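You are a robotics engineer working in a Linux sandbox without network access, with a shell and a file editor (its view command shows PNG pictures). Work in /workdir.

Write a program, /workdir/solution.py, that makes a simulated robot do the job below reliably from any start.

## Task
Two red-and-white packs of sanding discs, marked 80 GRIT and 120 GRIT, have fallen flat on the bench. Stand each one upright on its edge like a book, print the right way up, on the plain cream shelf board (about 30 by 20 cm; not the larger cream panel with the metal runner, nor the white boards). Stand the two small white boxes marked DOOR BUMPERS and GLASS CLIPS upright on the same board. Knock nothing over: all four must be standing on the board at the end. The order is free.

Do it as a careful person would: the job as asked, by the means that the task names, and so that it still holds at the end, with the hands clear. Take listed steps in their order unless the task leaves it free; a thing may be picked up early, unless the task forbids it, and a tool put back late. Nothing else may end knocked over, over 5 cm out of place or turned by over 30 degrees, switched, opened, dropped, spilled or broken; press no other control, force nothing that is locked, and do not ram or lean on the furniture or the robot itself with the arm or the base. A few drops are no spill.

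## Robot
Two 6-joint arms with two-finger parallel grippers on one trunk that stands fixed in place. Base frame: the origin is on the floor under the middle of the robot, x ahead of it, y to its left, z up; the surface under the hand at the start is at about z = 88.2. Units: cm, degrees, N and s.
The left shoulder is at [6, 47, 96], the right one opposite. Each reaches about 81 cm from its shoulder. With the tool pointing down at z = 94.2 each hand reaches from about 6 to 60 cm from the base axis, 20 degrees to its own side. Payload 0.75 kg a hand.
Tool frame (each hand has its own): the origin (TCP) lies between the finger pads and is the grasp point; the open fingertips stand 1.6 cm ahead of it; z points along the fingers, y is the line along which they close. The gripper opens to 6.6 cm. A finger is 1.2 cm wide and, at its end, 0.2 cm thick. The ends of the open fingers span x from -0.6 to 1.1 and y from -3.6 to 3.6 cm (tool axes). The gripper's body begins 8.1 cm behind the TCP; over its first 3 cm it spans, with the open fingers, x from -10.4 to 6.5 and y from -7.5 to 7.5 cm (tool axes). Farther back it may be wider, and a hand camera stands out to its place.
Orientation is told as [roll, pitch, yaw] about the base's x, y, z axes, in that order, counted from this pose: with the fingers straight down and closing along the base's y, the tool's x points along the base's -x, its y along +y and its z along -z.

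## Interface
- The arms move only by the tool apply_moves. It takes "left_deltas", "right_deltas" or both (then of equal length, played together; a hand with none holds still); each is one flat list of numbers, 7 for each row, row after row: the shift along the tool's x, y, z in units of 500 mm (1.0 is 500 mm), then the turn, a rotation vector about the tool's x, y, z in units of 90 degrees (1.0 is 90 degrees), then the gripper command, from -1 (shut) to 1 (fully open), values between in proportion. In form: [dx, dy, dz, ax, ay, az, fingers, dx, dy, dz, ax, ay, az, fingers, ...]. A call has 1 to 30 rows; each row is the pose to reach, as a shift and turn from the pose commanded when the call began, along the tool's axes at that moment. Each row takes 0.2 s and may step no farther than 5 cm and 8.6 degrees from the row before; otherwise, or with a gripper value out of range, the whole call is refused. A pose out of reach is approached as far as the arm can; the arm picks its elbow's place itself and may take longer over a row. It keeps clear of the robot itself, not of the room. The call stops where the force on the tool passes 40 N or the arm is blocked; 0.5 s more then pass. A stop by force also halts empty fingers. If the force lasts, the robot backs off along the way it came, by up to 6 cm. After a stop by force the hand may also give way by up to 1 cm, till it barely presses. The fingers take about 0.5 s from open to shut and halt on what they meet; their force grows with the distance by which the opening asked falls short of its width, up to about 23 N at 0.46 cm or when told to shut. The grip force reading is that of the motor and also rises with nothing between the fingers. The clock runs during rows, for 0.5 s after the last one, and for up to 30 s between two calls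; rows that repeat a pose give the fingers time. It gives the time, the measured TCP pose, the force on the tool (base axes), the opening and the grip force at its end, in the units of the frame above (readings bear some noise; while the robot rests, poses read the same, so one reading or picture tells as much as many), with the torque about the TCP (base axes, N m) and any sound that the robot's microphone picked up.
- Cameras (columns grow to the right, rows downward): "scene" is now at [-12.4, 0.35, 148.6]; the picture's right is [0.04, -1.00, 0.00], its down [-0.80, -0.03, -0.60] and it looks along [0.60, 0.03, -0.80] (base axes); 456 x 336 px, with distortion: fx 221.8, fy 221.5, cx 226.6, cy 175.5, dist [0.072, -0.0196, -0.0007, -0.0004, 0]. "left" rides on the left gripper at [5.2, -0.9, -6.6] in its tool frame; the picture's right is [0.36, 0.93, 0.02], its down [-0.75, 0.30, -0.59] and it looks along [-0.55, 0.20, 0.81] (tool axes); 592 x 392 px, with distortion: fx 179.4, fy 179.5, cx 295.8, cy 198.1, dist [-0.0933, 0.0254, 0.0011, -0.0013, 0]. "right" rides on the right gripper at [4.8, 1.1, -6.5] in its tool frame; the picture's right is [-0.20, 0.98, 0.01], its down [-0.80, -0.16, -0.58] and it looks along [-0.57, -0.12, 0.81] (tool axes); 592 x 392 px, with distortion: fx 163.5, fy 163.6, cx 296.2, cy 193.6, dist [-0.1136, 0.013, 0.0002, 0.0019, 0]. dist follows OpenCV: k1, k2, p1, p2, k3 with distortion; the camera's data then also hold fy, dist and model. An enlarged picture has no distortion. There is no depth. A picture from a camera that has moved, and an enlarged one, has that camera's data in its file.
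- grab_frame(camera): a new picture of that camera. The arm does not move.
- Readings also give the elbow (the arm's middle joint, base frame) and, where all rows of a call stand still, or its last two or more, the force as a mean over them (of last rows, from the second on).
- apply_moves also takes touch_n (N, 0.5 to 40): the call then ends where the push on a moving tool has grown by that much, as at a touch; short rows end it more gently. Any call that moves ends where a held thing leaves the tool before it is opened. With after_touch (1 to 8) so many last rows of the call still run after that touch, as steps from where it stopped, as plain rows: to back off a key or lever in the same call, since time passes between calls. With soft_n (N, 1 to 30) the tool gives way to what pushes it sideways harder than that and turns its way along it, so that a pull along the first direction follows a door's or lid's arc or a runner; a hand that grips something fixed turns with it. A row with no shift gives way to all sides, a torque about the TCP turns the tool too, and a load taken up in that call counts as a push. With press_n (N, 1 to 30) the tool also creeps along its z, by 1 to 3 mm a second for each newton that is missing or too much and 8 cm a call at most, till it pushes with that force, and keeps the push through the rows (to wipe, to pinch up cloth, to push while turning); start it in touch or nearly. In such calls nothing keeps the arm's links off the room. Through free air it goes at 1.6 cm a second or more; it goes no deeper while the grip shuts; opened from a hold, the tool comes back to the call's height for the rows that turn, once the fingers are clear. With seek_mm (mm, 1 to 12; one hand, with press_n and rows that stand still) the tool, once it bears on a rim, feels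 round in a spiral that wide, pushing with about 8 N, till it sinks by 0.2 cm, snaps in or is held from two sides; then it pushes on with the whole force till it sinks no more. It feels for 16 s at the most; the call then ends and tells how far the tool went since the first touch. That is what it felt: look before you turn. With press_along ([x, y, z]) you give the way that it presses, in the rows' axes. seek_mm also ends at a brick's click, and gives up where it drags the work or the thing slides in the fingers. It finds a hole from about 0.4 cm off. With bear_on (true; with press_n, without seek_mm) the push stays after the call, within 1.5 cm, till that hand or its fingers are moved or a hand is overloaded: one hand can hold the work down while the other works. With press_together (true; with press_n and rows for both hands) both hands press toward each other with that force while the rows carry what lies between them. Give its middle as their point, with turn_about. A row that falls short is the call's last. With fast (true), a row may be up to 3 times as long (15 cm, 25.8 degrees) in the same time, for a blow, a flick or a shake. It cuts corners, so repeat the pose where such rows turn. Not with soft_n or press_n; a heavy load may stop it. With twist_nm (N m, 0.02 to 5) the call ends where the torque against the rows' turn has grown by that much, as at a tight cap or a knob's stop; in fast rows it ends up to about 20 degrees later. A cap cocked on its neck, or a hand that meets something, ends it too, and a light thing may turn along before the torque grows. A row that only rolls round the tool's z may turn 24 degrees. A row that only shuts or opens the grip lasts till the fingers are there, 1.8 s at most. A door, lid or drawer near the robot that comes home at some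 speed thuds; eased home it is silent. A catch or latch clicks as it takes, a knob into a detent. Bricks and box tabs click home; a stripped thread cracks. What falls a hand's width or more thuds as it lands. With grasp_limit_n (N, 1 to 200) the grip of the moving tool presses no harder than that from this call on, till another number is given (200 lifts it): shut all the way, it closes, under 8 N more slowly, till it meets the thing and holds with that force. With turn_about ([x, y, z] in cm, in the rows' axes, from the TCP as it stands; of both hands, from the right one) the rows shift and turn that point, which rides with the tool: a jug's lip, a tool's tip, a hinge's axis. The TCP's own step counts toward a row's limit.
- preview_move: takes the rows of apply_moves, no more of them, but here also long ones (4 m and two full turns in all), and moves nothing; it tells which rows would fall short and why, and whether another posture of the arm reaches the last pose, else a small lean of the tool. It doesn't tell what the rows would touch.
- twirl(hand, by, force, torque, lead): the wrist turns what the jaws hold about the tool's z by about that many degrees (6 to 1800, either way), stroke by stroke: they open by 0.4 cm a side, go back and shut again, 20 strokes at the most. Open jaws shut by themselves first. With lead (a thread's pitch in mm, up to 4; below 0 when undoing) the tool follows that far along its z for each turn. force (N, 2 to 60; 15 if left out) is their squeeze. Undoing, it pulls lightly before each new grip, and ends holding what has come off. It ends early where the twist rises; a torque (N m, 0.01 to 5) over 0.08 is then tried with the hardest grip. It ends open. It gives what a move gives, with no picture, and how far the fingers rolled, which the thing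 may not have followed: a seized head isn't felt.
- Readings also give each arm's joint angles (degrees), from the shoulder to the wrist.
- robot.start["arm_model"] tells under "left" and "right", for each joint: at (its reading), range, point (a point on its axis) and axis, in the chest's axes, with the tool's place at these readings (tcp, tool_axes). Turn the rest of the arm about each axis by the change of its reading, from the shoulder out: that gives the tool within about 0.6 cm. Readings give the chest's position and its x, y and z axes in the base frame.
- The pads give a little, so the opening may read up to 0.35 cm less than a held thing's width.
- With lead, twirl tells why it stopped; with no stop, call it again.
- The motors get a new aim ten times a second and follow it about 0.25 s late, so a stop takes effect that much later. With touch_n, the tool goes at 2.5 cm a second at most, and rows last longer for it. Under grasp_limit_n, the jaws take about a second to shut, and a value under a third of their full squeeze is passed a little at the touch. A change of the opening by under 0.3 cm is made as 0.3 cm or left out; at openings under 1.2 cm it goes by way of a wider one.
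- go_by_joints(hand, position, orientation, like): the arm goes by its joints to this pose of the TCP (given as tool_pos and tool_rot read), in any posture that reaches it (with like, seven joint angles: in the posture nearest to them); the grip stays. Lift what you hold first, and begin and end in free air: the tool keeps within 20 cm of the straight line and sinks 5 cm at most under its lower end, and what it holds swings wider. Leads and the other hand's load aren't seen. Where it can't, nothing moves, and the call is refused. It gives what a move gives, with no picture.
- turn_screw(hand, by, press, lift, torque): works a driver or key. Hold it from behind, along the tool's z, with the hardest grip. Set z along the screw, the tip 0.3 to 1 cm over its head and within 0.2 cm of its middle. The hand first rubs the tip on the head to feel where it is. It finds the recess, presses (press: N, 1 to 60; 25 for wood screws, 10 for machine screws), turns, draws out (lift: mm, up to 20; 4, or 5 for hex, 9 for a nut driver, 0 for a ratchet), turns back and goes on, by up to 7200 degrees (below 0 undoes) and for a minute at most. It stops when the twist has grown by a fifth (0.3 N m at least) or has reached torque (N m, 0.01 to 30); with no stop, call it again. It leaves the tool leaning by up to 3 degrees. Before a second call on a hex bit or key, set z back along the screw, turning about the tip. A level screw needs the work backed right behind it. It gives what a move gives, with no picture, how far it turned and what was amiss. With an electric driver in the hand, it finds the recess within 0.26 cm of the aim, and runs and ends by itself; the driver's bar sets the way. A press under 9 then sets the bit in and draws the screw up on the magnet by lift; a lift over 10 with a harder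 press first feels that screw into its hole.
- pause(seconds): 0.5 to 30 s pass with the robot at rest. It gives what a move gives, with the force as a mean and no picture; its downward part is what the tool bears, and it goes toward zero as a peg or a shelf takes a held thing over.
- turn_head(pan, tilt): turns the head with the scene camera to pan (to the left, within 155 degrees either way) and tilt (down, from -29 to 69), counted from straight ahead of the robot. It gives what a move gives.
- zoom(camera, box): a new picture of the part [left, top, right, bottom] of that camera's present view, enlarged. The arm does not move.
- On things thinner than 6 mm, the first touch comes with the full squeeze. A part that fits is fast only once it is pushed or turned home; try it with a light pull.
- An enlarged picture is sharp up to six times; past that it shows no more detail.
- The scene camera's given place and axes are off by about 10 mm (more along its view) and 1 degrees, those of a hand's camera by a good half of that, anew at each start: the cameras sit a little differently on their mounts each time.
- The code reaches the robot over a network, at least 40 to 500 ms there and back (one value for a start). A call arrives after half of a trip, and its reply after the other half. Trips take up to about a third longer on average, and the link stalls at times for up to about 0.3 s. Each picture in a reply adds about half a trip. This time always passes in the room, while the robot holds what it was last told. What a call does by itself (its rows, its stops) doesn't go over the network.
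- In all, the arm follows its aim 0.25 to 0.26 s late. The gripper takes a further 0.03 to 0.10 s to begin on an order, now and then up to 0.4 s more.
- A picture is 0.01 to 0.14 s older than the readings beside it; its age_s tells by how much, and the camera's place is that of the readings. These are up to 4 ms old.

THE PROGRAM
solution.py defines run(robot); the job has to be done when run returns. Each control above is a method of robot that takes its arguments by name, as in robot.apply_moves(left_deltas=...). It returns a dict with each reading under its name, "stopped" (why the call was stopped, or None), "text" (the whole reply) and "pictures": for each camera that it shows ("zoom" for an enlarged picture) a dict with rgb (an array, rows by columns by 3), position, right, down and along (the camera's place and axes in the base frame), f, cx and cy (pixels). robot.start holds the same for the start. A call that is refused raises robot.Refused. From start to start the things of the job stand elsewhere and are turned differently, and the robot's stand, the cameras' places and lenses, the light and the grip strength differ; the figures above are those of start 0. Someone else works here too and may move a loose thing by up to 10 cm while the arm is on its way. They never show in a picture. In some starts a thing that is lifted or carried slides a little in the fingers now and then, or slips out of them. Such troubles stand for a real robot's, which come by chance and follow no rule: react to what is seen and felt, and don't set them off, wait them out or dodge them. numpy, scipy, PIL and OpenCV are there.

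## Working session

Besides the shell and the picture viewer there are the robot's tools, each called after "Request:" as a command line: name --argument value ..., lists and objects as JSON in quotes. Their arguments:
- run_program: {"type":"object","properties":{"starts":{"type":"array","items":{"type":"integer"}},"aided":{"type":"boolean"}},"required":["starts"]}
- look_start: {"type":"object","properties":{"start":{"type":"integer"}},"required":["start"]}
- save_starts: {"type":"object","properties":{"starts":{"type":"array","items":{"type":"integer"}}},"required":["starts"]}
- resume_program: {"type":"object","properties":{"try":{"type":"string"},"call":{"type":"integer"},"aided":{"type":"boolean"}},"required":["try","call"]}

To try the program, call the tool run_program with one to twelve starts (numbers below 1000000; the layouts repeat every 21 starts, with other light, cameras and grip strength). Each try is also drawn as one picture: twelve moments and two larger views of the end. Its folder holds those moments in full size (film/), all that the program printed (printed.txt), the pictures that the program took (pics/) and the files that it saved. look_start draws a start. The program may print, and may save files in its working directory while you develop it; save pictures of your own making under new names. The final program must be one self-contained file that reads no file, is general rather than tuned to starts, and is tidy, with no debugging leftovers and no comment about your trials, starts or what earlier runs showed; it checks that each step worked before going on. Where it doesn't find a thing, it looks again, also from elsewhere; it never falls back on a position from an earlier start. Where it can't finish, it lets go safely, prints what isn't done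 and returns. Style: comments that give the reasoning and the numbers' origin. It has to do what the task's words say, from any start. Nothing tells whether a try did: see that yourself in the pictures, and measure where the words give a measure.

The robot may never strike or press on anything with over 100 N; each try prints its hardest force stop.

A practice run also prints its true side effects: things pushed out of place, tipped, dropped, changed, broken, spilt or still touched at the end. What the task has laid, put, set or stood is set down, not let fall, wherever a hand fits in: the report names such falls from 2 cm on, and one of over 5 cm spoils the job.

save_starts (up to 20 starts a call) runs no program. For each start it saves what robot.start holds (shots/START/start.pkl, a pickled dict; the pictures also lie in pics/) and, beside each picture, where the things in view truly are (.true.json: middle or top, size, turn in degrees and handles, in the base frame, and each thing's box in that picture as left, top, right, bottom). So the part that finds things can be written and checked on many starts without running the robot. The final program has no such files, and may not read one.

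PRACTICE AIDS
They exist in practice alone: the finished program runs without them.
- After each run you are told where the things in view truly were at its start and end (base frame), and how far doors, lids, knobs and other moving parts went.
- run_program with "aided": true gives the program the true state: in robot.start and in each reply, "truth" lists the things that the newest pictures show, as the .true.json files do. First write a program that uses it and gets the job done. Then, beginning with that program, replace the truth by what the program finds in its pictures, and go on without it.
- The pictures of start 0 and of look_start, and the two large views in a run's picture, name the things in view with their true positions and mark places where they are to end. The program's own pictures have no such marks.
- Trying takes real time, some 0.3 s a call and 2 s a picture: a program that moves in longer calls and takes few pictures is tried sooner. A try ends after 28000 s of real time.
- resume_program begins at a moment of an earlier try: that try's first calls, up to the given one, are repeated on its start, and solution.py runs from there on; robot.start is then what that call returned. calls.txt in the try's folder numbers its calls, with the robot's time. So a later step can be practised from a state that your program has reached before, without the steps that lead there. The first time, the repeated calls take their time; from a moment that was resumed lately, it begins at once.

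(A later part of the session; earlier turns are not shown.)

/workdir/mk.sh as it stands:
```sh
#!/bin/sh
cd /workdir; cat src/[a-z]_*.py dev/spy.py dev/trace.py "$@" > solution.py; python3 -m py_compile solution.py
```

```bash
cd /workdir && cat src/b_vision.py
```

```text
# ----------------------------------------------------------------------------------------------
# Seeing. Packs, boxes and the board are all blocks. A random search over the colours of a
# block's faces finds it roughly, then a fit to its edges finds it to about a pixel.
# ----------------------------------------------------------------------------------------------

class Kind:
    """The look of a block, in coordinates from -1 to 1 along its width, thickness and height.

    A carton has a band of ink at the top of its front and back and a stripe of it along its
    top, so the ink also tells which way up the print is.
    """

    def __init__(self, name, size, ink=None):
        self.name, self.size, self.ink = name, np.array(size), ink
        faces = [side * axis for axis in np.eye(3) for side in (1, -1)]

        # Spots on the faces, placed clear of the ink's borders.
        steps = (-0.85, -0.45, 0, 0.45, 0.85), (-0.72, 0, 0.72), (-0.8, -0.3, 0.3, 0.65, 0.87)
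        spots = [(p, n) for n in faces for p in grid(*[(k,) if k else s for k, s in zip(n, steps)])]
        self.spot, self.spot_face = map(np.array, zip(*spots))
        self.spot_ink = self.inked(self.spot, self.spot_face)

        # Marks along the edges, each with the face on either side and the way into that side.
        lines = [(a + b, np.cross(a, b), (a, b), (-b, -a))
                 for i, a in enumerate(faces) for b in faces[:i] if a @ b == 0]
        rim = [(mid + t * way, sides) for mid, way, sides, _ in lines for t in (-0.75, 0, 0.75)]
        self.rim, self.rim_faces = map(np.array, zip(*rim))
        if ink:
            lines += [(UP + s * STRIPE * Y, X, (UP, UP), (Y, -Y)) for s in (1, -1)]
            lines += [(s * Y + BAND * UP, X, (s * Y, s * Y), (UP, -UP)) for s in (1, -1)]
        marks = [(mid + t * way, way, sides, inward) for mid, way, sides, inward in lines
                 for t in np.linspace(-0.9, 0.9, int(6 + abs(way @ self.size)))]
        self.mark, self.mark_way, self.mark_faces, self.mark_inward = map(np.array, zip(*marks))
        self.mark_ink = self.inked(self.mark[:, None] + 0.01 * self.mark_inward, self.mark_faces)

    def inked(self, point, face):
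        stripe = (face[..., 2] > 0) & (abs(point[..., 1]) < STRIPE)
        band = (face[..., 1] != 0) & (point[..., 2] > BAND)
        return (stripe | band) & (self.ink is not None)


# Measured in enlarged pictures: the stripe is 38 % of a carton's thickness and the band is the
# top 24 % of its height. The sizes are only first guesses; each thing is measured when found.
STRIPE, BAND = 0.38, 0.52
PACK = Kind('pack of sanding discs', (13.5, 3.0, 14.0), 'red')
BOX = Kind('small box', (9.0, 5.0, 11.0), 'green')
BOARD = Kind('shelf board', (30.0, 20.0, 1.8))

# The bench's wood reflects this share of what the cream board does, in red, green and blue.
# There is wood in every picture, so it serves to take out each camera's colour cast.
WOOD = np.array([0.755, 0.67, 0.545])

UNSEEN = 0.4    # the score of a colour that can't be seen: between right (1) and wrong (0 or less)
RANDOM = np.random.default_rng(0)


def camera_pose(picture):
    axes = np.column_stack([picture['right'], picture['down'], picture['along']])
    return frame(Rotation.from_matrix(axes).as_matrix(), picture['position'])


def sample(image, pixels, outside=0):
    flat = np.clip(pixels, -1e4, 1e4).astype(np.float32).reshape(len(pixels), -1, 2)
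    values = cv2.remap(image, flat, None, cv2.INTER_LINEAR, borderValue=(outside,) * 4)
    return values.reshape(pixels.shape[:-1] + image.shape[2:])


class View:
    """A picture, its camera, and its colours as they would be with the board for white."""

    def __init__(self, picture, pose, white=None):
        self.pose = pose
        self.focal = np.array([picture['f'], picture.get('fy', picture['f'])])
        self.centre = np.array([picture['cx'], picture['cy']])
        self.dist = np.array(picture.get('dist', np.zeros(5)), float)
        rgb = cv2.GaussianBlur(np.asarray(picture['rgb'], np.float32), (0, 0), 0.7)
        self.clear = np.ones(rgb.shape[:2], np.float32)     # 0 where the robot is in the way
        self.white = self.white_by_wood(rgb) if white is None else white
        self.rgb = (rgb / self.white).astype(np.float32)

        # Log ratios don't change with shade. Typical (redness, yellowness, light):
        # card (0, -0.05, 0.1), wood (0.11, 0.2, -0.4), red ink (0.64, 0.2, -1.1),
        # green ink (-0.23, 0.1, -0.6). The limits lie between these.
        red, green, blue = cv2.split(np.log(self.rgb + 0.03))
        redness, yellowness, self.light = red - green, green - blue, green
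        self.tint = redness - 0.55 * yellowness     # 0 for wood, and for card lit by the wood
        self.ink = {
            'red': ramp(self.tint, 0.1, 0.3) * ramp(self.light, -2.8, -2.3),
            'green': (ramp(self.tint, -0.06, -0.16) * ramp(redness, 0.08, 0)
                      * ramp(yellowness, -0.12, -0.02) * ramp(self.light, -2.2, -1.7)),
            None: np.zeros_like(red)}
        self.pale = (ramp(redness + yellowness, 0.29, 0.12) * ramp(abs(self.tint), 0.16, 0.08)
                     * ramp(self.light, -1.6, -1.1))
        self.bright = self.pale * ramp(self.light, -0.7, -0.3)      # card or board facing up

    def white_by_wood(self, rgb):
        # Most of what lies within the arms' reach at about the bench's height is bare wood.
        pixels = self.pixels(grid(np.arange(30, 70, 2), np.arange(-50, 51, 2), (88,)))
        return np.median(sample(rgb, pixels)[sample(self.clear, pixels) > 0.99], axis=0) / WOOD

    def project(self, points):
        """Pixels of points in the camera's frame; far outside the picture if they can't show."""
        depth = np.maximum(points[..., 2], 0.01)
        x, y = points[..., 0] / depth, points[..., 1] / depth
        r2 = np.minimum(x * x + y * y, 4.0)     # the lens model is of no use farther out
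        k1, k2, p1, p2, k3 = self.dist
        gain = np.where(r2 < 4.0, 1 + r2 * (k1 + r2 * (k2 + r2 * k3)), 10)
        bent = (x * gain + 2 * p1 * x * y + p2 * (r2 + 2 * x * x),
                y * gain + 2 * p2 * x * y + p1 * (r2 + 2 * y * y))
        return np.stack(bent, -1) * self.focal + self.centre

    def pixels(self, points):
        return self.project(placed(inverse(self.pose), points))

    def hide(self, points):
        """Marks what a convex body covers."""
        pixels = np.clip(self.pixels(points), -3000, 3000).astype(np.int32)
        cv2.fillConvexPoly(self.clear, cv2.convexHull(pixels), 0)

    def without(self, bodies):
        view = copy(self)
        view.clear = self.clear.copy()
        for points in bodies:
            view.hide(points)
        return view

    def without_ink_of(self, cartons):
        """The view without these cartons' inked tops, so that they aren't taken for another's."""
        top = 1.08 * np.maximum(CORNERS, (-1, -1, BAND - 0.15))
        return self.without(placed(carton.pose, top * carton.size / 2) for carton in cartons)

    def looking_past(self, others, thing):
        """The view without those of the others that stand between the thing and the camera."""
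        spots = placed(thing.pose, thing.kind.mark[::3] * thing.size / 2)
        rays = spots + unit(self.pose[:3, 3] - spots) * np.arange(1, 30)[:, None, None]
        return self.without(other.corners for other in others if other is not thing
                            and (thing.kind is BOARD or other.distance(rays).min() < 0))

    def on_level(self, pixels, height):
        """Where the pixels' rays meet that height."""
        lens = np.array([[self.focal[0], 0, self.centre[0]], [0, self.focal[1], self.centre[1]], UP])
        flat = cv2.undistortPoints(np.array(pixels, float).reshape(-1, 1, 2), lens, self.dist)[:, 0]
        rays = np.column_stack([flat, np.ones(len(flat))]) @ self.pose[:3, :3].T
        return self.pose[:3, 3] + rays * ((height - self.pose[2, 3]) / np.minimum(rays[:, 2], -0.01))[:, None]


def colour_score(view, kind, sizes, poses):
    """How well the colours agree with the block at each pose (camera frame); 2 at best."""
    half = np.reshape(sizes, (-1, 1, 3)) / 2
    eye = -np.einsum('nij,ni->nj', poses[:, :3, :3], poses[:, :3, 3])

    def facing(points, faces):
        return (eye @ faces.T - (points * faces).sum(-1)) / np.linalg.norm(eye, axis=1)[:, None]

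    def mean(values, weights):
        return ((values * weights).sum(1) + 0.3 * UNSEEN) / (weights.sum(1) + 0.3)

    def colours(points):
        return np.moveaxis(sample(maps, view.project(placed(poses, points))), -1, 0)

    maps = np.dstack([view.ink[kind.ink], view.pale, view.bright, view.clear]) * view.clear[..., None]
    spots, rim = kind.spot * half, kind.rim * half
    shown = np.clip(facing(spots, kind.spot_face), 0, 0.6)
    outline = facing(rim, kind.rim_faces[:, 0]) * facing(rim, kind.rim_faces[:, 1]) < 0
    ink, pale, bright, clear = colours(spots)
    card = np.where(view.pose[2, :3] @ poses[:, :3, :3] @ kind.spot_face.T > 0.7, bright, pale)
    out_ink, out_pale, _, _ = colours(rim + 0.7 * kind.rim_faces.sum(1))    # beside the outline
    unseen = UNSEEN * (1 - clear)
    return (mean(ink - 0.5 * card + unseen, shown * kind.spot_ink)
            + mean(card - ink + unseen, shown * ~kind.spot_ink)
            - mean(out_ink + (0.4 if kind.ink else 1) * out_pale, outline))


def search(score, guesses, spread):
    """The best parameters found by breeding from the best guesses, and their score.

    spread holds the first step for each parameter, or rows of steps in several together.
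    """
    spread = np.diag(spread) if np.ndim(spread) == 1 else spread
    for shrink in (1, 0.75, 0.55, 0.4, 0.3, 0.2, 0.12):
        best = guesses[np.argsort(-score(guesses))[:40]]
        young = np.repeat(best, 10, axis=0)
        guesses = np.vstack([best, young + shrink * RANDOM.normal(size=young.shape) @ spread])
    scores = score(guesses)
    return guesses[scores.argmax()], scores.max()


def colour_steps(view, pixels, outward, offsets, suits):
    """For each mark and each offset along its normal, how much like its edge that looks (0 to 1).

    suits(inner, outer) rates the colours at pixels on both sides of a step.
    """
    step = outward[:, None]
    line = pixels[:, None] + step * offsets[:, None]
    inner, outer = sample(view.rgb, line - 0.7 * step), sample(view.rgb, line + 0.7 * step)
    slope = np.linalg.norm(inner - outer, axis=-1)
    peak = slope >= cv2.dilate(slope, np.ones((1, 7), np.uint8))
    peak[:, [0, -1]] = False
    contrast = slope / (0.1 + np.linalg.norm(inner + outer, axis=-1) / 2)
    clear = sample(view.clear, line - 3 * step) * sample(view.clear, line + 3 * step) > 0.99
    return peak * clear * ramp(contrast, 0.015, 0.08) * suits(line - 2 * step, line + 2 * step)


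def fit_marks(view, marks, x, mean, sigma, reaches):
    """Moves the parameters x, believed to be mean +- sigma, till a model's edges lie on the picture's.

    marks(x) gives a function from parameters to the pixels of the marks that show at x, their
    outward normals and their rating of colours. Edges are sought within each of the reaches
    (pixels) in turn. Returns x and the share of the marks that lie on an edge.
    """
    x, sigma = np.array(x, float), np.array(sigma, float)
    for reach in reaches:
        locate, outward, suits = marks(x)
        pixels = locate(x)
        seen = sample(view.clear, pixels) > 0.99 if len(pixels) else np.zeros(0)
        if seen.sum() < 20:
            return x, 0.0
        rows, offsets = np.arange(len(pixels)), np.arange(-reach, reach + 0.01, 0.25)
        steps = colour_steps(view, pixels, outward, offsets, suits) * seen[:, None]
        slopes = np.column_stack([((locate(x + d) - pixels) * outward).sum(1) * 1000
                                  for d in np.diag(sigma / 1000)]) * seen[:, None]
        pull = (mean - x) / sigma

        # First the move that suits all marks together, so that print or a neighbouring edge
        # can't capture a part of them; then least squares on the steps nearest to that.
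        width = 0.6 + reach / 8
        nearness = np.minimum(steps @ np.exp(-((offsets[:, None] - offsets) / width) ** 2), 1)
        nearness[:, [0, -1]] = 0

        def score(moves):
            index = np.clip(np.rint((moves @ slopes.T + reach) * 4), 0, len(offsets) - 1)
            return nearness[rows, index.astype(int)].sum(1) - ((moves - pull) ** 2).sum(1)

        stiffness = slopes.T @ slopes / seen.sum() / (reach / 8) ** 2 + np.eye(len(x))
        spread = np.linalg.cholesky(np.linalg.inv(stiffness)).T
        guesses = RANDOM.normal(size=(1500, len(x))) @ spread * np.linspace(0, 2, 1500)[:, None]
        move, _ = search(score, guesses, 0.7 * spread)
        for _ in range(4):
            trust = steps * np.exp(-((offsets - (slopes @ move)[:, None]) / (1.5 * width)) ** 2)
            offset, trust = offsets[trust.argmax(1)], trust.max(1)
            move = np.linalg.solve(slopes.T @ (slopes * trust[:, None]) + np.eye(len(x)),
                                   slopes.T @ (offset * trust) + pull)
        x += move * sigma
    found = (abs(offset - slopes @ move) < 1.3) & (trust > 0.1)
    # Between card and more card, or the board, an edge may be too faint to show.
    faint = np.minimum(*(sample(view.pale, pixels + side * outward) for side in (3, -3))) > 0.3
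    return x, found.sum() / np.where(faint & ~found, 0.4, 1)[seen].sum()


def fit_block(view, kind, model, x, mean, sigma, reaches=(20, 12, 6, 3)):
    """Edge fit of a block; model(x) gives its pose in the camera's frame and its size."""
    sign = -1 if kind.ink == 'green' else 1

    def marks(now):
        pose, size = model(now)
        to_eye = unit(inverse(pose)[:3, 3] - kind.mark * size / 2)
        shown = (kind.mark_faces * to_eye[:, None]).sum(-1) > 0.1      # not just grazed
        keep = np.flatnonzero(shown.any(1) & ~(shown & kind.mark_ink).all(1))
        side = (shown * (1 + kind.mark_ink)).argmax(1)[keep]            # the inner side: ink first
        inked, crease = kind.mark_ink[keep, side][:, None], shown[keep].all(1)[:, None]

        def locate(trial, by=0):
            pose, size = model(trial)
            return view.project(placed(pose, kind.mark[keep] * size / 2 + by))

        def suits(inner, outer):
            ink = ramp(sign * (sample(view.tint, inner) - sample(view.tint, outer)), 0.02, 0.1)
            no_ink = (1 - sample(view.ink[kind.ink], inner)) * (1 - sample(view.ink[kind.ink], outer))
            pale_in, pale_out = sample(view.pale, inner), sample(view.pale, outer)
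            beyond = np.where(crease, pale_out, 1 - pale_out)       # more card, or likely wood
            return np.where(inked, ink, no_ink * (0.4 + 0.6 * pale_in) * (0.5 + 0.5 * beyond))

        pixels = locate(now)
        normal = unit(locate(now, 0.02 * kind.mark_way[keep]) - pixels)[:, ::-1] * (1, -1)
        inward = locate(now, 0.02 * kind.mark_inward[keep, side]) - pixels
        return locate, -normal * np.sign((normal * inward).sum(1))[:, None], suits

    return fit_marks(view, marks, x, mean, sigma, reaches)


def best_of(attempts, enough=0.9):
    """The best of these attempts, each (result, support); no more are made once one is good enough."""
    best = None, -1.0
    for attempt in attempts:
        best = max(best, attempt, key=lambda found: found[1])
        if best[1] >= enough:
            break
    return best


# The outline of a fingertip as the hand's camera sees it: outer edge, end and inner edge, in tool
# axes with y counted from the pad. Fitted once to pictures of the gripper.
FINGER_OUTLINE = np.array([[[1.60, 1.17, -1.4], [0.85, 0.27, 1.6]],
                           [[0.85, 0.04, 1.6], [-0.11, 0.04, 1.6]],
                           [[-0.11, 0.04, 1.6], [-1.12, 0.30, -1.4]]])
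MIRROR = np.array([1, -1, 1])


def fit_mount(view, mount, opening):
    """The hand camera's true pose in the tool's frame, from where it sees the open fingertips."""
    ends = FINGER_OUTLINE + opening / 2 * Y
    way = np.tile(ends[:, 1] - ends[:, 0], (10, 1))
    points = np.linspace(ends[:, 0], ends[:, 1], 12)[1:-1].reshape(-1, 3)
    points, way = np.vstack([points, points * MIRROR]), np.vstack([way, -way * MIRROR])

    def moved(x):
        return frame(mount[:3, :3] @ turn(x[3:]), mount[:3, 3] + x[:3])

    def locate(x, by=0):
        return view.project(placed(inverse(moved(x)), points + by))

    def dark_inside(inner, outer):
        dark = sample(view.light, inner)
        return ramp(dark, -0.9, -1.3) * ramp(sample(view.light, outer) - dark, 0.2, 0.7)

    def marks(x):
        return locate, unit(locate(x, 0.01 * way) - locate(x))[:, ::-1] * (-1, 1), dark_inside

    sigma = np.array([0.5, 0.5, 0.6, 0.4, 0.4, 0.4])    # as much as a hand's camera may be off
    x, support = best_of(fit_marks(view, marks, guess, np.zeros(6), sigma, (24, 12, 6, 3))
                         for guess in RANDOM.normal(size=(12, 6)) * sigma)
    return moved(x), support


def hide_fingers(view, mount, opening):
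    """Marks what the fingers cover in a hand's picture."""
    ends = FINGER_OUTLINE + opening / 2 * Y
    for side in (np.ones(3), MIRROR):
        (outer, a), _, (b, inner) = view.project(placed(inverse(mount), ends * side))
        wedge = np.array([a + 8 * (outer - a), a, b, b + 8 * (inner - b)])
        cv2.fillPoly(view.clear, [np.rint(wedge).astype(np.int32)], 0)


def fit_near(view, thing, sigma, axes):
    """A thing's pose as this view has it, and the fit's support.

    It is sought round where it should be, within about sigma: three shifts along the axes and
    three turns about them.
    """
    kind, size, sigma = thing.kind, thing.size, np.array(sigma, float)

    def seen(x):
        return inverse(view.pose) @ varied(thing.pose, x, axes)

    def score(xs):
        return colour_score(view, kind, size, seen(xs)) - 0.02 * ((xs / sigma) ** 2).sum(1)

    def attempt(afresh):
        x = search(score, RANDOM.normal(size=(1500, 6)) * sigma, 0.35 * sigma)[0] if afresh else np.zeros(6)
        x, support = fit_block(view, kind, lambda x: (seen(x), size), x, np.zeros(6), sigma)
        looks_right = colour_score(view, kind, size, seen(x)[None])[0] > (0.7 if kind.ink else 0.6)
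        return view.pose @ seen(x), support * looks_right

    return best_of((attempt(k > 0) for k in range(5)), 0.85)
```

```bash
cd /workdir && ./mk.sh && cp -r src src_019 && python3 -c "import solution" && echo ok
```

```text
ok
```

Request:
run_program --starts '[105,106,108,109,111,112,114,115,117,119,121,122]'

```text
start 105: the program ran to its end; ended at 298 s after 212 calls; force stops 0; side effects: none; picture: runs/019_start105/film.png
truly, at the start (base frame, cm): sanding disc pack middle [27.4, 27.3, 89.8], turned -73.0 degrees; adjustable shelf middle [38.8, -1.0, 89.1], turned 95.0 degrees; sanding disc pack middle [28.4, -27.9, 89.8], turned -88.0 degrees; hardware kit box middle [43.8, -24.6, 94.1], turned -91.0 degrees; hardware kit box middle [57.2, 21.5, 94.1], turned -32.0 degrees; hinge mounting plate middle [60.5, -5.6, 90.3], slid to -0.0 (shut 0.0, open 1.2)
truly, at the end (base frame, cm): 
truly, parts that move: hinge mounting plate slides from 0 (shut) to 12 (open) mm: -0 at the start, -0 to -0 on the way, -0 at the end; toggle clamp lever turns from 0 (shut) to 80 (open) degrees: 80 at the start, 80 to 80 on the way, 80 at the end; cordless drill direction switch turns from -25 (shut) to 25 (open) degrees: -25 at the start, -25 to -25 on the way, -25 at the end; impact driver direction switch turns from -25 (shut) to 25 (open) degrees: -25 at the start, -25 to -25 on the way, -25 at the end; front hinge plate screw slides from 0 (shut) to 12 (open) mm: 0 at the start, 0 to 0 on the way, 0 at the end; right dowel slides from 0 (shut) to 14 (open) mm: -0 at the start, -0 to -0 on the way, -0 at the end; drawer runner rail slides from 0 (shut) to 12 (open) mm: -0 at the start, -0 to -0 on the way, -0 at the end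; left runner screw slides from 0 (shut) to 12 (open) mm: 12 at the start, 12 to 12 on the way, 12 at the end
Done: both packs and both boxes stand upright on the board.

start 106: the program ran to its end; ended at 281 s after 202 calls; force stops 0; side effects: none; picture: runs/019_start106/film.png
truly, at the start (base frame, cm): sanding disc pack middle [33.2, 23.6, 90.3], turned -96.0 degrees; adjustable shelf middle [39.5, -3.4, 89.6], turned 90.0 degrees; sanding disc pack middle [27.6, -30.1, 90.3], turned -96.0 degrees; hardware kit box middle [63.9, 17.3, 93.8], turned -27.0 degrees; hardware kit box middle [44.6, -29.9, 93.8], turned 135.0 degrees; hinge mounting plate middle [66.0, -4.9, 90.8], slid to -0.0 (shut 0.0, open 1.2); impact driver middle [66.9, -46.8, 102.3], turned 4.0 degrees; cabinet side panel middle [71.6, -12.4, 89.6], turned -111.0 degrees
truly, at the end (base frame, cm): sanding disc pack middle [38.4, 8.3, 97.4], turned 180.0 degrees; adjustable shelf middle [39.5, -3.4, 89.6], turned 90.0 degrees; sanding disc pack middle [33.4, -7.1, 97.4], turned 90.0 degrees; hardware kit box middle [42.9, -2.3, 95.6], turned -90.0 degrees; hardware kit box middle [43.0, -14.2, 95.6], turned -180.0 degrees; impact driver direction switch middle [62.3, -47.1, 111.8], turned to -25.0 degrees (shut -25.0, open 25.0); cabinet knob middle [48.7, -64.9, 90.1], turned -132.0 degrees; carpenter pencil middle [43.0, 71.7, 89.1], turned -128.0 degrees; impact driver middle [66.9, -46.8, 102.3], turned 4.0 degrees; cabinet knob middle [56.5, -55.7, 90.1], turned -143.0 degrees; cordless drill direction switch middle [68.2, 48.2, 111.8], turned to -25.0 degrees (shut -25.0, open 25.0); bar pull middle [52.1, 71.1, 89.3], turned -102.0 degrees;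 slab drawer front middle [29.8, -82.6, 89.7], turned -100.0 degrees; cordless drill middle [75.2, 47.0, 102.3], turned -10.0 degrees; battery pack middle [64.9, -46.9, 91.2], turned 4.0 degrees; battery pack middle [64.4, -64.6, 91.2], turned -4.0 degrees
truly, parts that move: hinge mounting plate slides from 0 (shut) to 12 (open) mm: -0 at the start, -0 to -0 on the way, -0 at the end; cordless drill direction switch turns from -25 (shut) to 25 (open) degrees: -25 at the start, -25 to -25 on the way, -25 at the end; impact driver direction switch turns from -25 (shut) to 25 (open) degrees: -25 at the start, -25 to -25 on the way, -25 at the end; impact driver trigger slides from 0 (shut) to 8 (open) mm: -0 at the start, -0 to -0 on the way, -0 at the end; toggle clamp lever turns from 0 (shut) to 80 (open) degrees: 80 at the start, 80 to 80 on the way, 80 at the end; front hinge plate screw slides from 0 (shut) to 12 (open) mm: 0 at the start, 0 to 0 on the way, 0 at the end; cordless drill trigger slides from 0 (shut) to 8 (open) mm: -0 at the start, -0 to -0 on the way, -0 at the end; drawer runner rail slides from 0 (shut) to 12 (open) mm: -0 at the start, -0 to -0 on the way, -0 at the end
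Done: both packs and both boxes stand upright on the board.

start 108: the program ran to its end; ended at 245 s after 182 calls; force stops 0; side effects: none; picture: runs/019_start108/film.png
truly, at the start (base frame, cm): sanding disc pack middle [38.1, 27.1, 89.9], turned -94.0 degrees; adjustable shelf middle [49.8, -0.1, 89.3], turned -88.0 degrees; sanding disc pack middle [34.8, -26.8, 89.9], turned -94.0 degrees; hardware kit box middle [48.8, -31.0, 93.9], turned -180.0 degrees; hardware kit box middle [60.1, 28.2, 93.9], turned 155.0 degrees
truly, at the end (base frame, cm): sanding disc pack middle [48.2, 11.7, 97.6], turned -179.0 degrees; adjustable shelf middle [49.8, -0.1, 89.3], turned -88.0 degrees; sanding disc pack middle [44.1, -5.0, 97.6], turned 92.0 degrees; hardware kit box middle [53.8, -10.7, 95.7], turned -178.0 degrees; hardware kit box middle [53.6, 1.0, 95.7], turned 121.0 degrees; cabinet knob middle [55.4, -50.6, 89.9], turned -68.0 degrees; slab drawer front middle [40.0, -81.2, 89.4], turned -110.0 degrees; cabinet knob middle [58.3, -66.7, 89.9], turned -78.0 degrees; carpenter pencil middle [44.0, 80.4, 88.7], turned -94.0 degrees; impact driver direction switch middle [69.9, -41.8, 111.5], turned to -25.0 degrees (shut -25.0, open 25.0); cordless drill direction switch middle [71.8, 53.7, 111.5], turned to -25.0 degrees (shut -25.0, open 25.0); bar pull middle [50.0, 80.0, 89.0], turned -94.0 degrees; impact driver middle [74.4, -41.2, 102.0], turned 6.0 degrees; cordless drill middle [78.8, 52.8, 102.0], turned -8.0 degrees
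truly, parts that move: cordless drill direction switch turns from -25 (shut) to 25 (open) degrees: -25 at the start, -25 to -25 on the way, -25 at the end; impact driver direction switch turns from -25 (shut) to 25 (open) degrees: -25 at the start, -25 to -25 on the way, -25 at the end; toggle clamp lever turns from 0 (shut) to 80 (open) degrees: 80 at the start, 80 to 80 on the way, 80 at the end; cordless drill trigger slides from 0 (shut) to 8 (open) mm: -0 at the start, -0 to -0 on the way, -0 at the end; hinge mounting plate slides from 0 (shut) to 12 (open) mm: -0 at the start, -0 to -0 on the way, -0 at the end; right dowel slides from 0 (shut) to 14 (open) mm: -0 at the start, -0 to -0 on the way, -0 at the end; front hinge plate screw slides from 0 (shut) to 12 (open) mm: 0 at the start, 0 to 0 on the way, 0 at the end; back hinge plate screw slides from 0 (shut) to 12 (open) mm: 0 at the start, 0 to 0 on the way, 0 at the end
Trouble with a small box: the way is out of reach. Looking again.
Done: both packs and both boxes stand upright on the board.

start 109: the program ran to its end; ended at 342 s after 230 calls; force stops 0; side effects: none; picture: runs/019_start109/film.png
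truly, at the start (base frame, cm): sanding disc pack middle [27.8, 18.8, 88.6], turned -91.0 degrees; adjustable shelf middle [34.0, -6.5, 88.1], turned 91.0 degrees; sanding disc pack middle [26.7, -35.2, 88.6], turned -91.0 degrees; hardware kit box middle [42.5, -29.2, 92.3], turned -70.0 degrees; hardware kit box middle [54.3, 19.9, 92.3], turned 4.0 degrees; hinge mounting plate middle [58.3, -15.6, 89.3], slid to -0.0 (shut 0.0, open 1.2); cabinet side panel middle [67.3, -18.6, 88.1], turned -77.0 degrees; impact driver middle [67.0, -48.0, 100.8], turned 9.0 degrees; impact driver trigger middle [66.6, -48.0, 102.0], slid to -0.0 (shut 0.0, open 0.8); drawer runner rail middle [74.3, -17.0, 89.2], slid to -0.0 (shut 0.0, open 1.2); battery pack middle [65.0, -48.3, 89.7], turned 9.0 degrees
truly, at the end (base frame, cm): 
truly, parts that move: hinge mounting plate slides from 0 (shut) to 12 (open) mm: -0 at the start, -0 to -0 on the way, -0 at the end; impact driver trigger slides from 0 (shut) to 8 (open) mm: -0 at the start, -0 to -0 on the way, -0 at the end; drawer runner rail slides from 0 (shut) to 12 (open) mm: -0 at the start, -0 to -0 on the way, -0 at the end; cordless drill direction switch turns from -25 (shut) to 25 (open) degrees: -25 at the start, -25 to -25 on the way, -25 at the end; toggle clamp lever turns from 0 (shut) to 80 (open) degrees: 80 at the start, 80 to 80 on the way, 80 at the end; front hinge plate screw slides from 0 (shut) to 12 (open) mm: 0 at the start, 0 to 0 on the way, 0 at the end; back hinge plate screw slides from 0 (shut) to 12 (open) mm: 0 at the start, 0 to 0 on the way, 0 at the end; left runner screw slides from 0 (shut) to 12 (open) mm: 12 at the start, 12 to 12 on the way, 12 at the end
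Trouble with a pack of sanding discs: it has been moved. Looking again.
Done: both packs and both boxes stand upright on the board.

start 111: the program ran to its end; ended at 283 s after 201 calls; force stops 0; side effects: none; picture: runs/019_start111/film.png
truly, at the start (base frame, cm): sanding disc pack middle [28.4, 24.0, 88.8], turned -89.0 degrees; adjustable shelf middle [37.5, -3.1, 88.1], turned -5.0 degrees; sanding disc pack middle [29.0, -30.0, 88.8], turned -89.0 degrees; hardware kit box middle [55.9, 19.3, 92.8], turned 134.0 degrees; hardware kit box middle [47.9, -19.6, 92.8], turned -17.0 degrees; hinge mounting plate middle [63.9, -7.8, 89.3], slid to -0.0 (shut 0.0, open 1.2)
truly, at the end (base frame, cm): sanding disc pack middle [26.6, -2.4, 96.1], turned 85.0 degrees; adjustable shelf middle [37.5, -3.1, 88.1], turned -5.0 degrees; sanding disc pack middle [38.6, -10.4, 96.1], turned -5.0 degrees; hardware kit box middle [36.6, 0.7, 94.6], turned 85.0 degrees; hardware kit box middle [47.5, -1.7, 94.6], turned 84.0 degrees; cordless drill direction switch middle [60.1, 53.3, 110.3], turned to -25.0 degrees (shut -25.0, open 25.0); cordless drill middle [67.2, 52.9, 100.9], turned -3.0 degrees; impact driver direction switch middle [65.1, -42.0, 110.3], turned to -25.0 degrees (shut -25.0, open 25.0); cabinet knob middle [54.6, -56.9, 88.7], turned -60.0 degrees; carpenter pencil middle [30.4, 77.9, 87.6], turned -89.0 degrees; slab drawer front middle [42.3, -75.9, 88.2], turned -136.0 degrees; bar pull middle [36.4, 78.0, 87.8], turned -89.0 degrees; impact driver middle [69.6, -41.2, 100.9], turned 11.0 degrees; cabinet knob middle [58.5, -62.9, 88.7], turned -51.0 degrees; battery pack middle [62.7, 53.2, 89.7], turned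 -3.0 degrees
truly, parts that move: hinge mounting plate slides from 0 (shut) to 12 (open) mm: -0 at the start, -0 to -0 on the way, -0 at the end; cordless drill direction switch turns from -25 (shut) to 25 (open) degrees: -25 at the start, -25 to -25 on the way, -25 at the end; impact driver direction switch turns from -25 (shut) to 25 (open) degrees: -25 at the start, -25 to -25 on the way, -25 at the end; cordless drill trigger slides from 0 (shut) to 8 (open) mm: -0 at the start, -0 to -0 on the way, -0 at the end; toggle clamp lever turns from 0 (shut) to 80 (open) degrees: 80 at the start, 80 to 80 on the way, 80 at the end; front hinge plate screw slides from 0 (shut) to 12 (open) mm: 0 at the start, 0 to 0 on the way, 0 at the end; back hinge plate screw slides from 0 (shut) to 12 (open) mm: 0 at the start, 0 to 0 on the way, 0 at the end; drawer runner rail slides from 0 (shut) to 12 (open) mm: -0 at the start, -0 to -0 on the way, -0 at the end
Done: both packs and both boxes stand upright on the board.

start 112: the program ran to its end; ended at 351 s after 219 calls; force stops 0; side effects: none; picture: runs/019_start112/film.png
truly, at the start (base frame, cm): sanding disc pack middle [37.7, 36.5, 89.2], turned -96.0 degrees; adjustable shelf middle [40.3, 8.6, 88.5], turned -95.0 degrees; sanding disc pack middle [32.1, -17.2, 89.2], turned -96.0 degrees; hardware kit box middle [75.9, 24.5, 93.0], turned 3.0 degrees; hardware kit box middle [50.2, -14.1, 93.0], turned 167.0 degrees; hinge mounting plate middle [64.3, -3.3, 89.7], slid to -0.0 (shut 0.0, open 1.2)
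truly, at the end (base frame, cm): sanding disc pack middle [41.4, 19.2, 96.0], turned 176.0 degrees; adjustable shelf middle [40.3, 8.6, 88.5], turned -95.0 degrees; sanding disc pack middle [32.2, 1.9, 96.0], turned -95.0 degrees; hardware kit box middle [43.5, 9.2, 94.8], turned -6.0 degrees; hardware kit box middle [43.0, -2.5, 94.8], turned 175.0 degrees; slab drawer front middle [40.4, -66.1, 88.6], turned -138.0 degrees; cabinet knob middle [54.2, -50.1, 88.9], turned -47.0 degrees; cabinet knob middle [58.7, -54.5, 88.9], turned -91.0 degrees; cordless drill direction switch middle [72.5, 61.1, 110.7], turned to -25.0 degrees (shut -25.0, open 25.0); impact driver middle [71.1, -33.9, 101.2], turned 4.0 degrees; battery pack middle [66.1, -64.8, 90.1], turned 11.0 degrees
truly, parts that move: hinge mounting plate slides from 0 (shut) to 12 (open) mm: -0 at the start, -0 to -0 on the way, -0 at the end; cordless drill direction switch turns from -25 (shut) to 25 (open) degrees: -25 at the start, -25 to -25 on the way, -25 at the end; impact driver direction switch turns from -25 (shut) to 25 (open) degrees: -25 at the start, -25 to -25 on the way, -25 at the end; left runner screw slides from 0 (shut) to 12 (open) mm: 12 at the start, 12 to 12 on the way, 12 at the end; toggle clamp lever turns from 0 (shut) to 80 (open) degrees: 80 at the start, 80 to 80 on the way, 80 at the end; drawer runner rail slides from 0 (shut) to 12 (open) mm: -0 at the start, -0 to -0 on the way, -0 at the end; right dowel slides from 0 (shut) to 14 (open) mm: -0 at the start, -0 to -0 on the way, -0 at the end; cordless drill trigger slides from 0 (shut) to 8 (open) mm: -0 at the start, -0 to -0 on the way, -0 at the end
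Trouble with a pack of sanding discs: it has been moved. Looking again.
Done: both packs and both boxes stand upright on the board.

start 114: the program ran to its end; ended at 317 s after 224 calls; force stops 0; side effects: none; picture: runs/019_start114/film.png
truly, at the start (base frame, cm): sanding disc pack middle [33.4, 32.9, 88.7], turned -88.0 degrees; adjustable shelf middle [40.0, 3.0, 88.1], turned -93.0 degrees; sanding disc pack middle [35.0, -21.1, 88.7], turned -88.0 degrees; hardware kit box middle [63.0, 21.7, 92.4], turned -128.0 degrees; hardware kit box middle [54.0, -28.2, 92.4], turned -116.0 degrees; hinge mounting plate middle [67.0, -0.2, 89.4], slid to -0.0 (shut 0.0, open 1.2)
truly, at the end (base frame, cm): sanding disc pack middle [34.1, 5.8, 95.9], turned 87.0 degrees; adjustable shelf middle [40.0, 3.0, 88.1], turned -93.0 degrees; sanding disc pack middle [38.1, -7.7, 95.9], turned -3.0 degrees; hardware kit box middle [43.9, 12.4, 94.2], turned 177.0 degrees; hardware kit box middle [44.6, 1.7, 94.2], turned -93.0 degrees; cordless drill direction switch middle [64.8, 62.0, 110.3], turned to -25.0 degrees (shut -25.0, open 25.0); slab drawer front middle [48.4, -68.7, 88.2], turned -123.0 degrees; cordless drill middle [71.9, 61.7, 100.9], turned -2.0 degrees; cabinet knob middle [59.3, -43.4, 88.7], turned -130.0 degrees; carpenter pencil middle [34.6, 86.0, 87.6], turned -88.0 degrees; bar pull middle [40.6, 86.1, 87.8], turned -88.0 degrees; battery pack middle [67.4, 61.9, 89.7], turned -2.0 degrees
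truly, parts that move: hinge mounting plate slides from 0 (shut) to 12 (open) mm: -0 at the start, -0 to -0 on the way, -0 at the end; cordless drill direction switch turns from -25 (shut) to 25 (open) degrees: -25 at the start, -25 to -25 on the way, -25 at the end; cordless drill trigger slides from 0 (shut) to 8 (open) mm: -0 at the start, -0 to -0 on the way, -0 at the end; left runner screw slides from 0 (shut) to 12 (open) mm: 12 at the start, 12 to 12 on the way, 12 at the end; toggle clamp lever turns from 0 (shut) to 80 (open) degrees: 80 at the start, 80 to 80 on the way, 80 at the end; drawer runner rail slides from 0 (shut) to 12 (open) mm: -0 at the start, -0 to -0 on the way, -0 at the end; front hinge plate screw slides from 0 (shut) to 12 (open) mm: 0 at the start, 0 to 0 on the way, 0 at the end; right dowel slides from 0 (shut) to 14 (open) mm: -0 at the start, -0 to -0 on the way, -0 at the end
Done: both packs and both boxes stand upright on the board.

start 115: the program ran to its end; ended at 317 s after 222 calls; force stops 0; side effects: none; picture: runs/019_start115/film.png
truly, at the start (base frame, cm): sanding disc pack middle [34.2, 33.5, 89.2], turned -77.0 degrees; adjustable shelf middle [42.8, 7.5, 88.7], turned -2.0 degrees; sanding disc pack middle [34.0, -21.0, 89.2], turned -89.0 degrees; hardware kit box middle [67.6, 30.3, 92.9], turned 19.0 degrees; hardware kit box middle [48.4, -14.0, 92.9], turned 176.0 degrees; hinge mounting plate middle [67.2, 0.8, 89.9], slid to -0.0 (shut 0.0, open 1.2)
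truly, at the end (base frame, cm): sanding disc pack middle [37.6, 13.3, 96.5], turned -3.0 degrees; adjustable shelf middle [42.8, 7.5, 88.7], turned -2.0 degrees; sanding disc pack middle [45.0, 1.5, 96.5], turned -3.0 degrees; hardware kit box middle [51.8, 10.8, 94.7], turned -91.0 degrees; hardware kit box middle [31.7, 4.2, 94.7], turned -93.0 degrees; slab drawer front middle [41.0, -65.5, 88.7], turned -83.0 degrees; cordless drill direction switch middle [64.7, 62.4, 110.8], turned to -25.0 degrees (shut -25.0, open 25.0); cordless drill middle [71.7, 62.0, 101.4], turned -3.0 degrees; cabinet knob middle [63.9, -54.1, 89.1], turned -97.0 degrees; cabinet knob middle [60.6, -38.4, 89.1], turned -138.0 degrees; carpenter pencil middle [34.9, 86.9, 88.1], turned -89.0 degrees; bar pull middle [40.9, 87.0, 88.3], turned -89.0 degrees; impact driver direction switch middle [70.0, -32.9, 110.8], turned to -25.0 degrees (shut -25.0, open 25.0); battery pack middle [67.3, 62.2, 90.3], turned -3.0 degrees
truly, parts that move: hinge mounting plate slides from 0 (shut) to 12 (open) mm: -0 at the start, -0 to -0 on the way, -0 at the end; cordless drill direction switch turns from -25 (shut) to 25 (open) degrees: -25 at the start, -25 to -25 on the way, -25 at the end; cordless drill trigger slides from 0 (shut) to 8 (open) mm: -0 at the start, -0 to -0 on the way, -0 at the end; impact driver direction switch turns from -25 (shut) to 25 (open) degrees: -25 at the start, -25 to -25 on the way, -25 at the end; toggle clamp lever turns from 0 (shut) to 80 (open) degrees: 80 at the start, 80 to 80 on the way, 80 at the end; front hinge plate screw slides from 0 (shut) to 12 (open) mm: 0 at the start, 0 to 0 on the way, 0 at the end; back hinge plate screw slides from 0 (shut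) to 12 (open) mm: 0 at the start, 0 to 0 on the way, 0 at the end; left runner screw slides from 0 (shut) to 12 (open) mm: 12 at the start, 12 to 12 on the way, 12 at the end
Trouble with a pack of sanding discs: it has been moved. Looking again.
Done: both packs and both boxes stand upright on the board.

start 117: the program ran to its end; ended at 378 s after 245 calls; force stops 0; side effects: none; picture: runs/019_start117/film.png
truly, at the start (base frame, cm): sanding disc pack middle [29.6, 18.1, 89.3], turned -80.0 degrees; adjustable shelf middle [36.2, -7.6, 88.7], turned 91.0 degrees; sanding disc pack middle [29.2, -36.8, 89.3], turned -90.0 degrees; hardware kit box middle [44.6, -38.3, 93.5], turned -38.0 degrees; hardware kit box middle [63.5, 10.6, 93.5], turned -19.0 degrees; impact driver direction switch middle [64.5, -48.9, 110.9], turned to -25.0 degrees (shut -25.0, open 25.0); impact driver middle [69.0, -48.1, 101.5], turned 10.0 degrees; impact driver trigger middle [68.7, -48.1, 102.6], slid to -0.0 (shut 0.0, open 0.8); battery pack middle [67.1, -48.4, 90.3], turned 10.0 degrees; hinge mounting plate middle [66.0, -12.9, 89.9], slid to -0.0 (shut 0.0, open 1.2); cabinet knob middle [53.5, -62.8, 89.3], turned -70.0 degrees; cabinet side panel middle [73.6, -18.4, 88.7], turned -94.0 degrees
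truly, at the end (base frame, cm): sanding disc pack middle [35.0, 4.5, 97.1], turned 1.0 degrees; adjustable shelf middle [36.2, -7.6, 88.7], turned 91.0 degrees; sanding disc pack middle [29.2, -13.8, 97.1], turned -90.0 degrees; hardware kit box middle [40.2, -18.2, 95.3], turned 1.0 degrees; hardware kit box middle [40.5, -5.1, 95.3], turned -89.0 degrees; impact driver direction switch middle [64.5, -48.9, 110.9], turned to -25.0 degrees (shut -25.0, open 25.0); carpenter pencil middle [29.0, 71.7, 88.2], turned -97.0 degrees; cordless drill middle [67.0, 46.0, 101.5], turned -4.0 degrees; bar pull middle [37.7, 75.2, 88.4], turned -63.0 degrees; cabinet knob middle [53.5, -62.8, 89.3], turned -70.0 degrees; impact driver middle [69.0, -48.1, 101.5], turned 10.0 degrees; cabinet knob middle [53.3, -74.1, 89.3], turned -87.0 degrees; battery pack middle [62.5, 46.3, 90.3], turned -4.0 degrees; battery pack middle [59.4, 81.2, 102.8], turned -170.0 degrees; slab drawer front middle [38.7, -85.6, 88.8], turned -79.0 degrees; battery pack middle [67.1, -48.4, 90.3], turned 10.0 degrees
truly, parts that move: impact driver direction switch turns from -25 (shut) to 25 (open) degrees: -25 at the start, -25 to -25 on the way, -25 at the end; impact driver trigger slides from 0 (shut) to 8 (open) mm: -0 at the start, -0 to -0 on the way, -0 at the end; hinge mounting plate slides from 0 (shut) to 12 (open) mm: -0 at the start, -0 to -0 on the way, -0 at the end; cordless drill direction switch turns from -25 (shut) to 25 (open) degrees: -25 at the start, -25 to -25 on the way, -25 at the end; cordless drill trigger slides from 0 (shut) to 8 (open) mm: -0 at the start, -0 to -0 on the way, -0 at the end; toggle clamp lever turns from 0 (shut) to 80 (open) degrees: 80 at the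 start, 80 to 80 on the way, 80 at the end; left runner screw slides from 0 (shut) to 12 (open) mm: 12 at the start, 12 to 12 on the way, 12 at the end; front hinge plate screw slides from 0 (shut) to 12 (open) mm: 0 at the start, 0 to 0 on the way, 0 at the end
Trouble with a pack of sanding discs: it has been moved. Looking again.
Done: both packs and both boxes stand upright on the board.

start 119: the program ran to its end; ended at 354 s after 208 calls; force stops 0; side effects: none; picture: runs/019_start119/film.png
truly, at the start (base frame, cm): sanding disc pack middle [31.4, 18.6, 89.5], turned -79.0 degrees; adjustable shelf middle [39.7, -9.6, 88.8], turned 179.0 degrees; sanding disc pack middle [26.1, -35.1, 89.5], turned -94.0 degrees; hardware kit box middle [46.6, -33.9, 93.3], turned 38.0 degrees; hardware kit box middle [47.4, 11.0, 93.3], turned -38.0 degrees; hinge mounting plate middle [63.3, -16.0, 90.1], slid to -0.0 (shut 0.0, open 1.2); impact driver direction switch middle [61.1, -51.1, 111.0], turned to -25.0 degrees (shut -25.0, open 25.0); impact driver middle [65.6, -50.6, 101.6], turned 6.0 degrees; impact driver trigger middle [65.3, -50.7, 102.7], slid to -0.0 (shut 0.0, open 0.8); cabinet side panel middle [70.5, -22.0, 88.8], turned -98.0 degrees; battery pack middle [63.7, -50.8, 90.4], turned 6.0 degrees
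truly, at the end (base frame, cm): 
truly, parts that move: hinge mounting plate slides from 0 (shut) to 12 (open) mm: -0 at the start, -0 to -0 on the way, -0 at the end; impact driver direction switch turns from -25 (shut) to 25 (open) degrees: -25 at the start, -25 to -25 on the way, -25 at the end; impact driver trigger slides from 0 (shut) to 8 (open) mm: -0 at the start, -0 to -0 on the way, -0 at the end; cordless drill direction switch turns from -25 (shut) to 25 (open) degrees: -25 at the start, -25 to -25 on the way, -25 at the end; cordless drill trigger slides from 0 (shut) to 8 (open) mm: -0 at the start, -0 to -0 on the way, -0 at the end; toggle clamp lever turns from 0 (shut) to 80 (open) degrees: 80 at the start, 80 to 80 on the way, 80 at the end; front hinge plate screw slides from 0 (shut) to 12 (open) mm: 0 at the start, 0 to 0 on the way, 0 at the end; back hinge plate screw slides from 0 (shut) to 12 (open) mm: 0 at the start, 0 to 0 on the way, 0 at the end
Done: both packs and both boxes stand upright on the board.

start 121: the program ran to its end; ended at 289 s after 208 calls; force stops 0; side effects: none; picture: runs/019_start121/film.png
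truly, at the start (base frame, cm): sanding disc pack middle [30.6, 32.6, 88.9], turned -85.0 degrees; adjustable shelf middle [47.1, 6.6, 88.4], turned -88.0 degrees; sanding disc pack middle [35.1, -21.2, 88.9], turned -85.0 degrees; hardware kit box middle [56.9, -25.8, 92.5], turned 133.0 degrees; hardware kit box middle [51.5, 32.4, 92.5], turned 130.0 degrees; hinge mounting plate middle [67.6, 0.1, 89.6], slid to -0.0 (shut 0.0, open 1.2)
truly, at the end (base frame, cm): 
truly, parts that move: hinge mounting plate slides from 0 (shut) to 12 (open) mm: -0 at the start, -0 to -0 on the way, -0 at the end; impact driver direction switch turns from -25 (shut) to 25 (open) degrees: -25 at the start, -25 to -25 on the way, -25 at the end; impact driver trigger slides from 0 (shut) to 8 (open) mm: -0 at the start, -0 to -0 on the way, -0 at the end; cordless drill trigger slides from 0 (shut) to 8 (open) mm: -0 at the start, -0 to -0 on the way, -0 at the end; right runner screw slides from 0 (shut) to 12 (open) mm: 0 at the start, 0 to 0 on the way, 0 at the end; drawer runner rail slides from 0 (shut) to 12 (open) mm: -0 at the start, -0 to -0 on the way, -0 at the end; back hinge plate screw slides from 0 (shut) to 12 (open) mm: 0 at the start, 0 to 0 on the way, 0 at the end; left runner screw slides from 0 (shut) to 12 (open) mm: 12 at the start, 12 to 12 on the way, 12 at the end
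Done: both packs and both boxes stand upright on the board.

start 122: the program ran to its end; ended at 343 s after 229 calls; force stops 0; side effects: none; picture: runs/019_start122/film.png
truly, at the start (base frame, cm): sanding disc pack middle [33.8, 32.7, 89.7], turned -87.0 degrees; adjustable shelf middle [43.5, 4.8, 89.1], turned 100.0 degrees; sanding disc pack middle [36.5, -21.2, 89.7], turned -87.0 degrees; hardware kit box middle [64.2, 21.7, 93.3], turned 117.0 degrees; hardware kit box middle [56.8, -24.7, 93.3], turned -14.0 degrees
truly, at the end (base frame, cm): sanding disc pack middle [41.7, 15.2, 96.5], turned -170.0 degrees; adjustable shelf middle [43.5, 4.8, 89.1], turned 100.0 degrees; sanding disc pack middle [44.0, -6.1, 96.5], turned 10.0 degrees; hardware kit box middle [49.3, 7.0, 95.1], turned 101.0 degrees; hardware kit box middle [38.7, 4.0, 95.1], turned 100.0 degrees; cordless drill direction switch middle [64.3, 62.4, 111.2], turned to -25.0 degrees (shut -25.0, open 25.0); slab drawer front middle [48.6, -71.8, 89.1], turned -98.0 degrees; cordless drill middle [71.4, 62.2, 101.8], turned -1.0 degrees; carpenter pencil middle [33.7, 85.8, 88.5], turned -87.0 degrees; bar pull middle [39.7, 86.1, 88.7], turned -87.0 degrees; battery pack middle [66.9, 62.3, 90.7], turned -1.0 degrees; cabinet knob middle [66.9, -54.1, 89.6], turned -39.0 degrees
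truly, parts that move: cordless drill direction switch turns from -25 (shut) to 25 (open) degrees: -25 at the start, -25 to -25 on the way, -25 at the end; cordless drill trigger slides from 0 (shut) to 8 (open) mm: -0 at the start, -0 to -0 on the way, -0 at the end; toggle clamp lever turns from 0 (shut) to 80 (open) degrees: 80 at the start, 80 to 80 on the way, 80 at the end; hinge mounting plate slides from 0 (shut) to 12 (open) mm: -0 at the start, -0 to -0 on the way, -0 at the end; left dowel slides from 0 (shut) to 14 (open) mm: -0 at the start, -0 to -0 on the way, -0 at the end; drawer runner rail slides from 0 (shut) to 12 (open) mm: -0 at the start, -0 to -0 on the way, -0 at the end; front hinge plate screw slides from 0 (shut) to 12 (open) mm: 0 at the start, 0 to 0 on the way, 0 at the end; back hinge plate screw slides from 0 (shut) to 12 (open) mm: 0 at the start, 0 to 0 on the way, 0 at the end
Trouble with a pack of sanding discs: it has been moved. Looking again.
Done: both packs and both boxes stand upright on the board.
```

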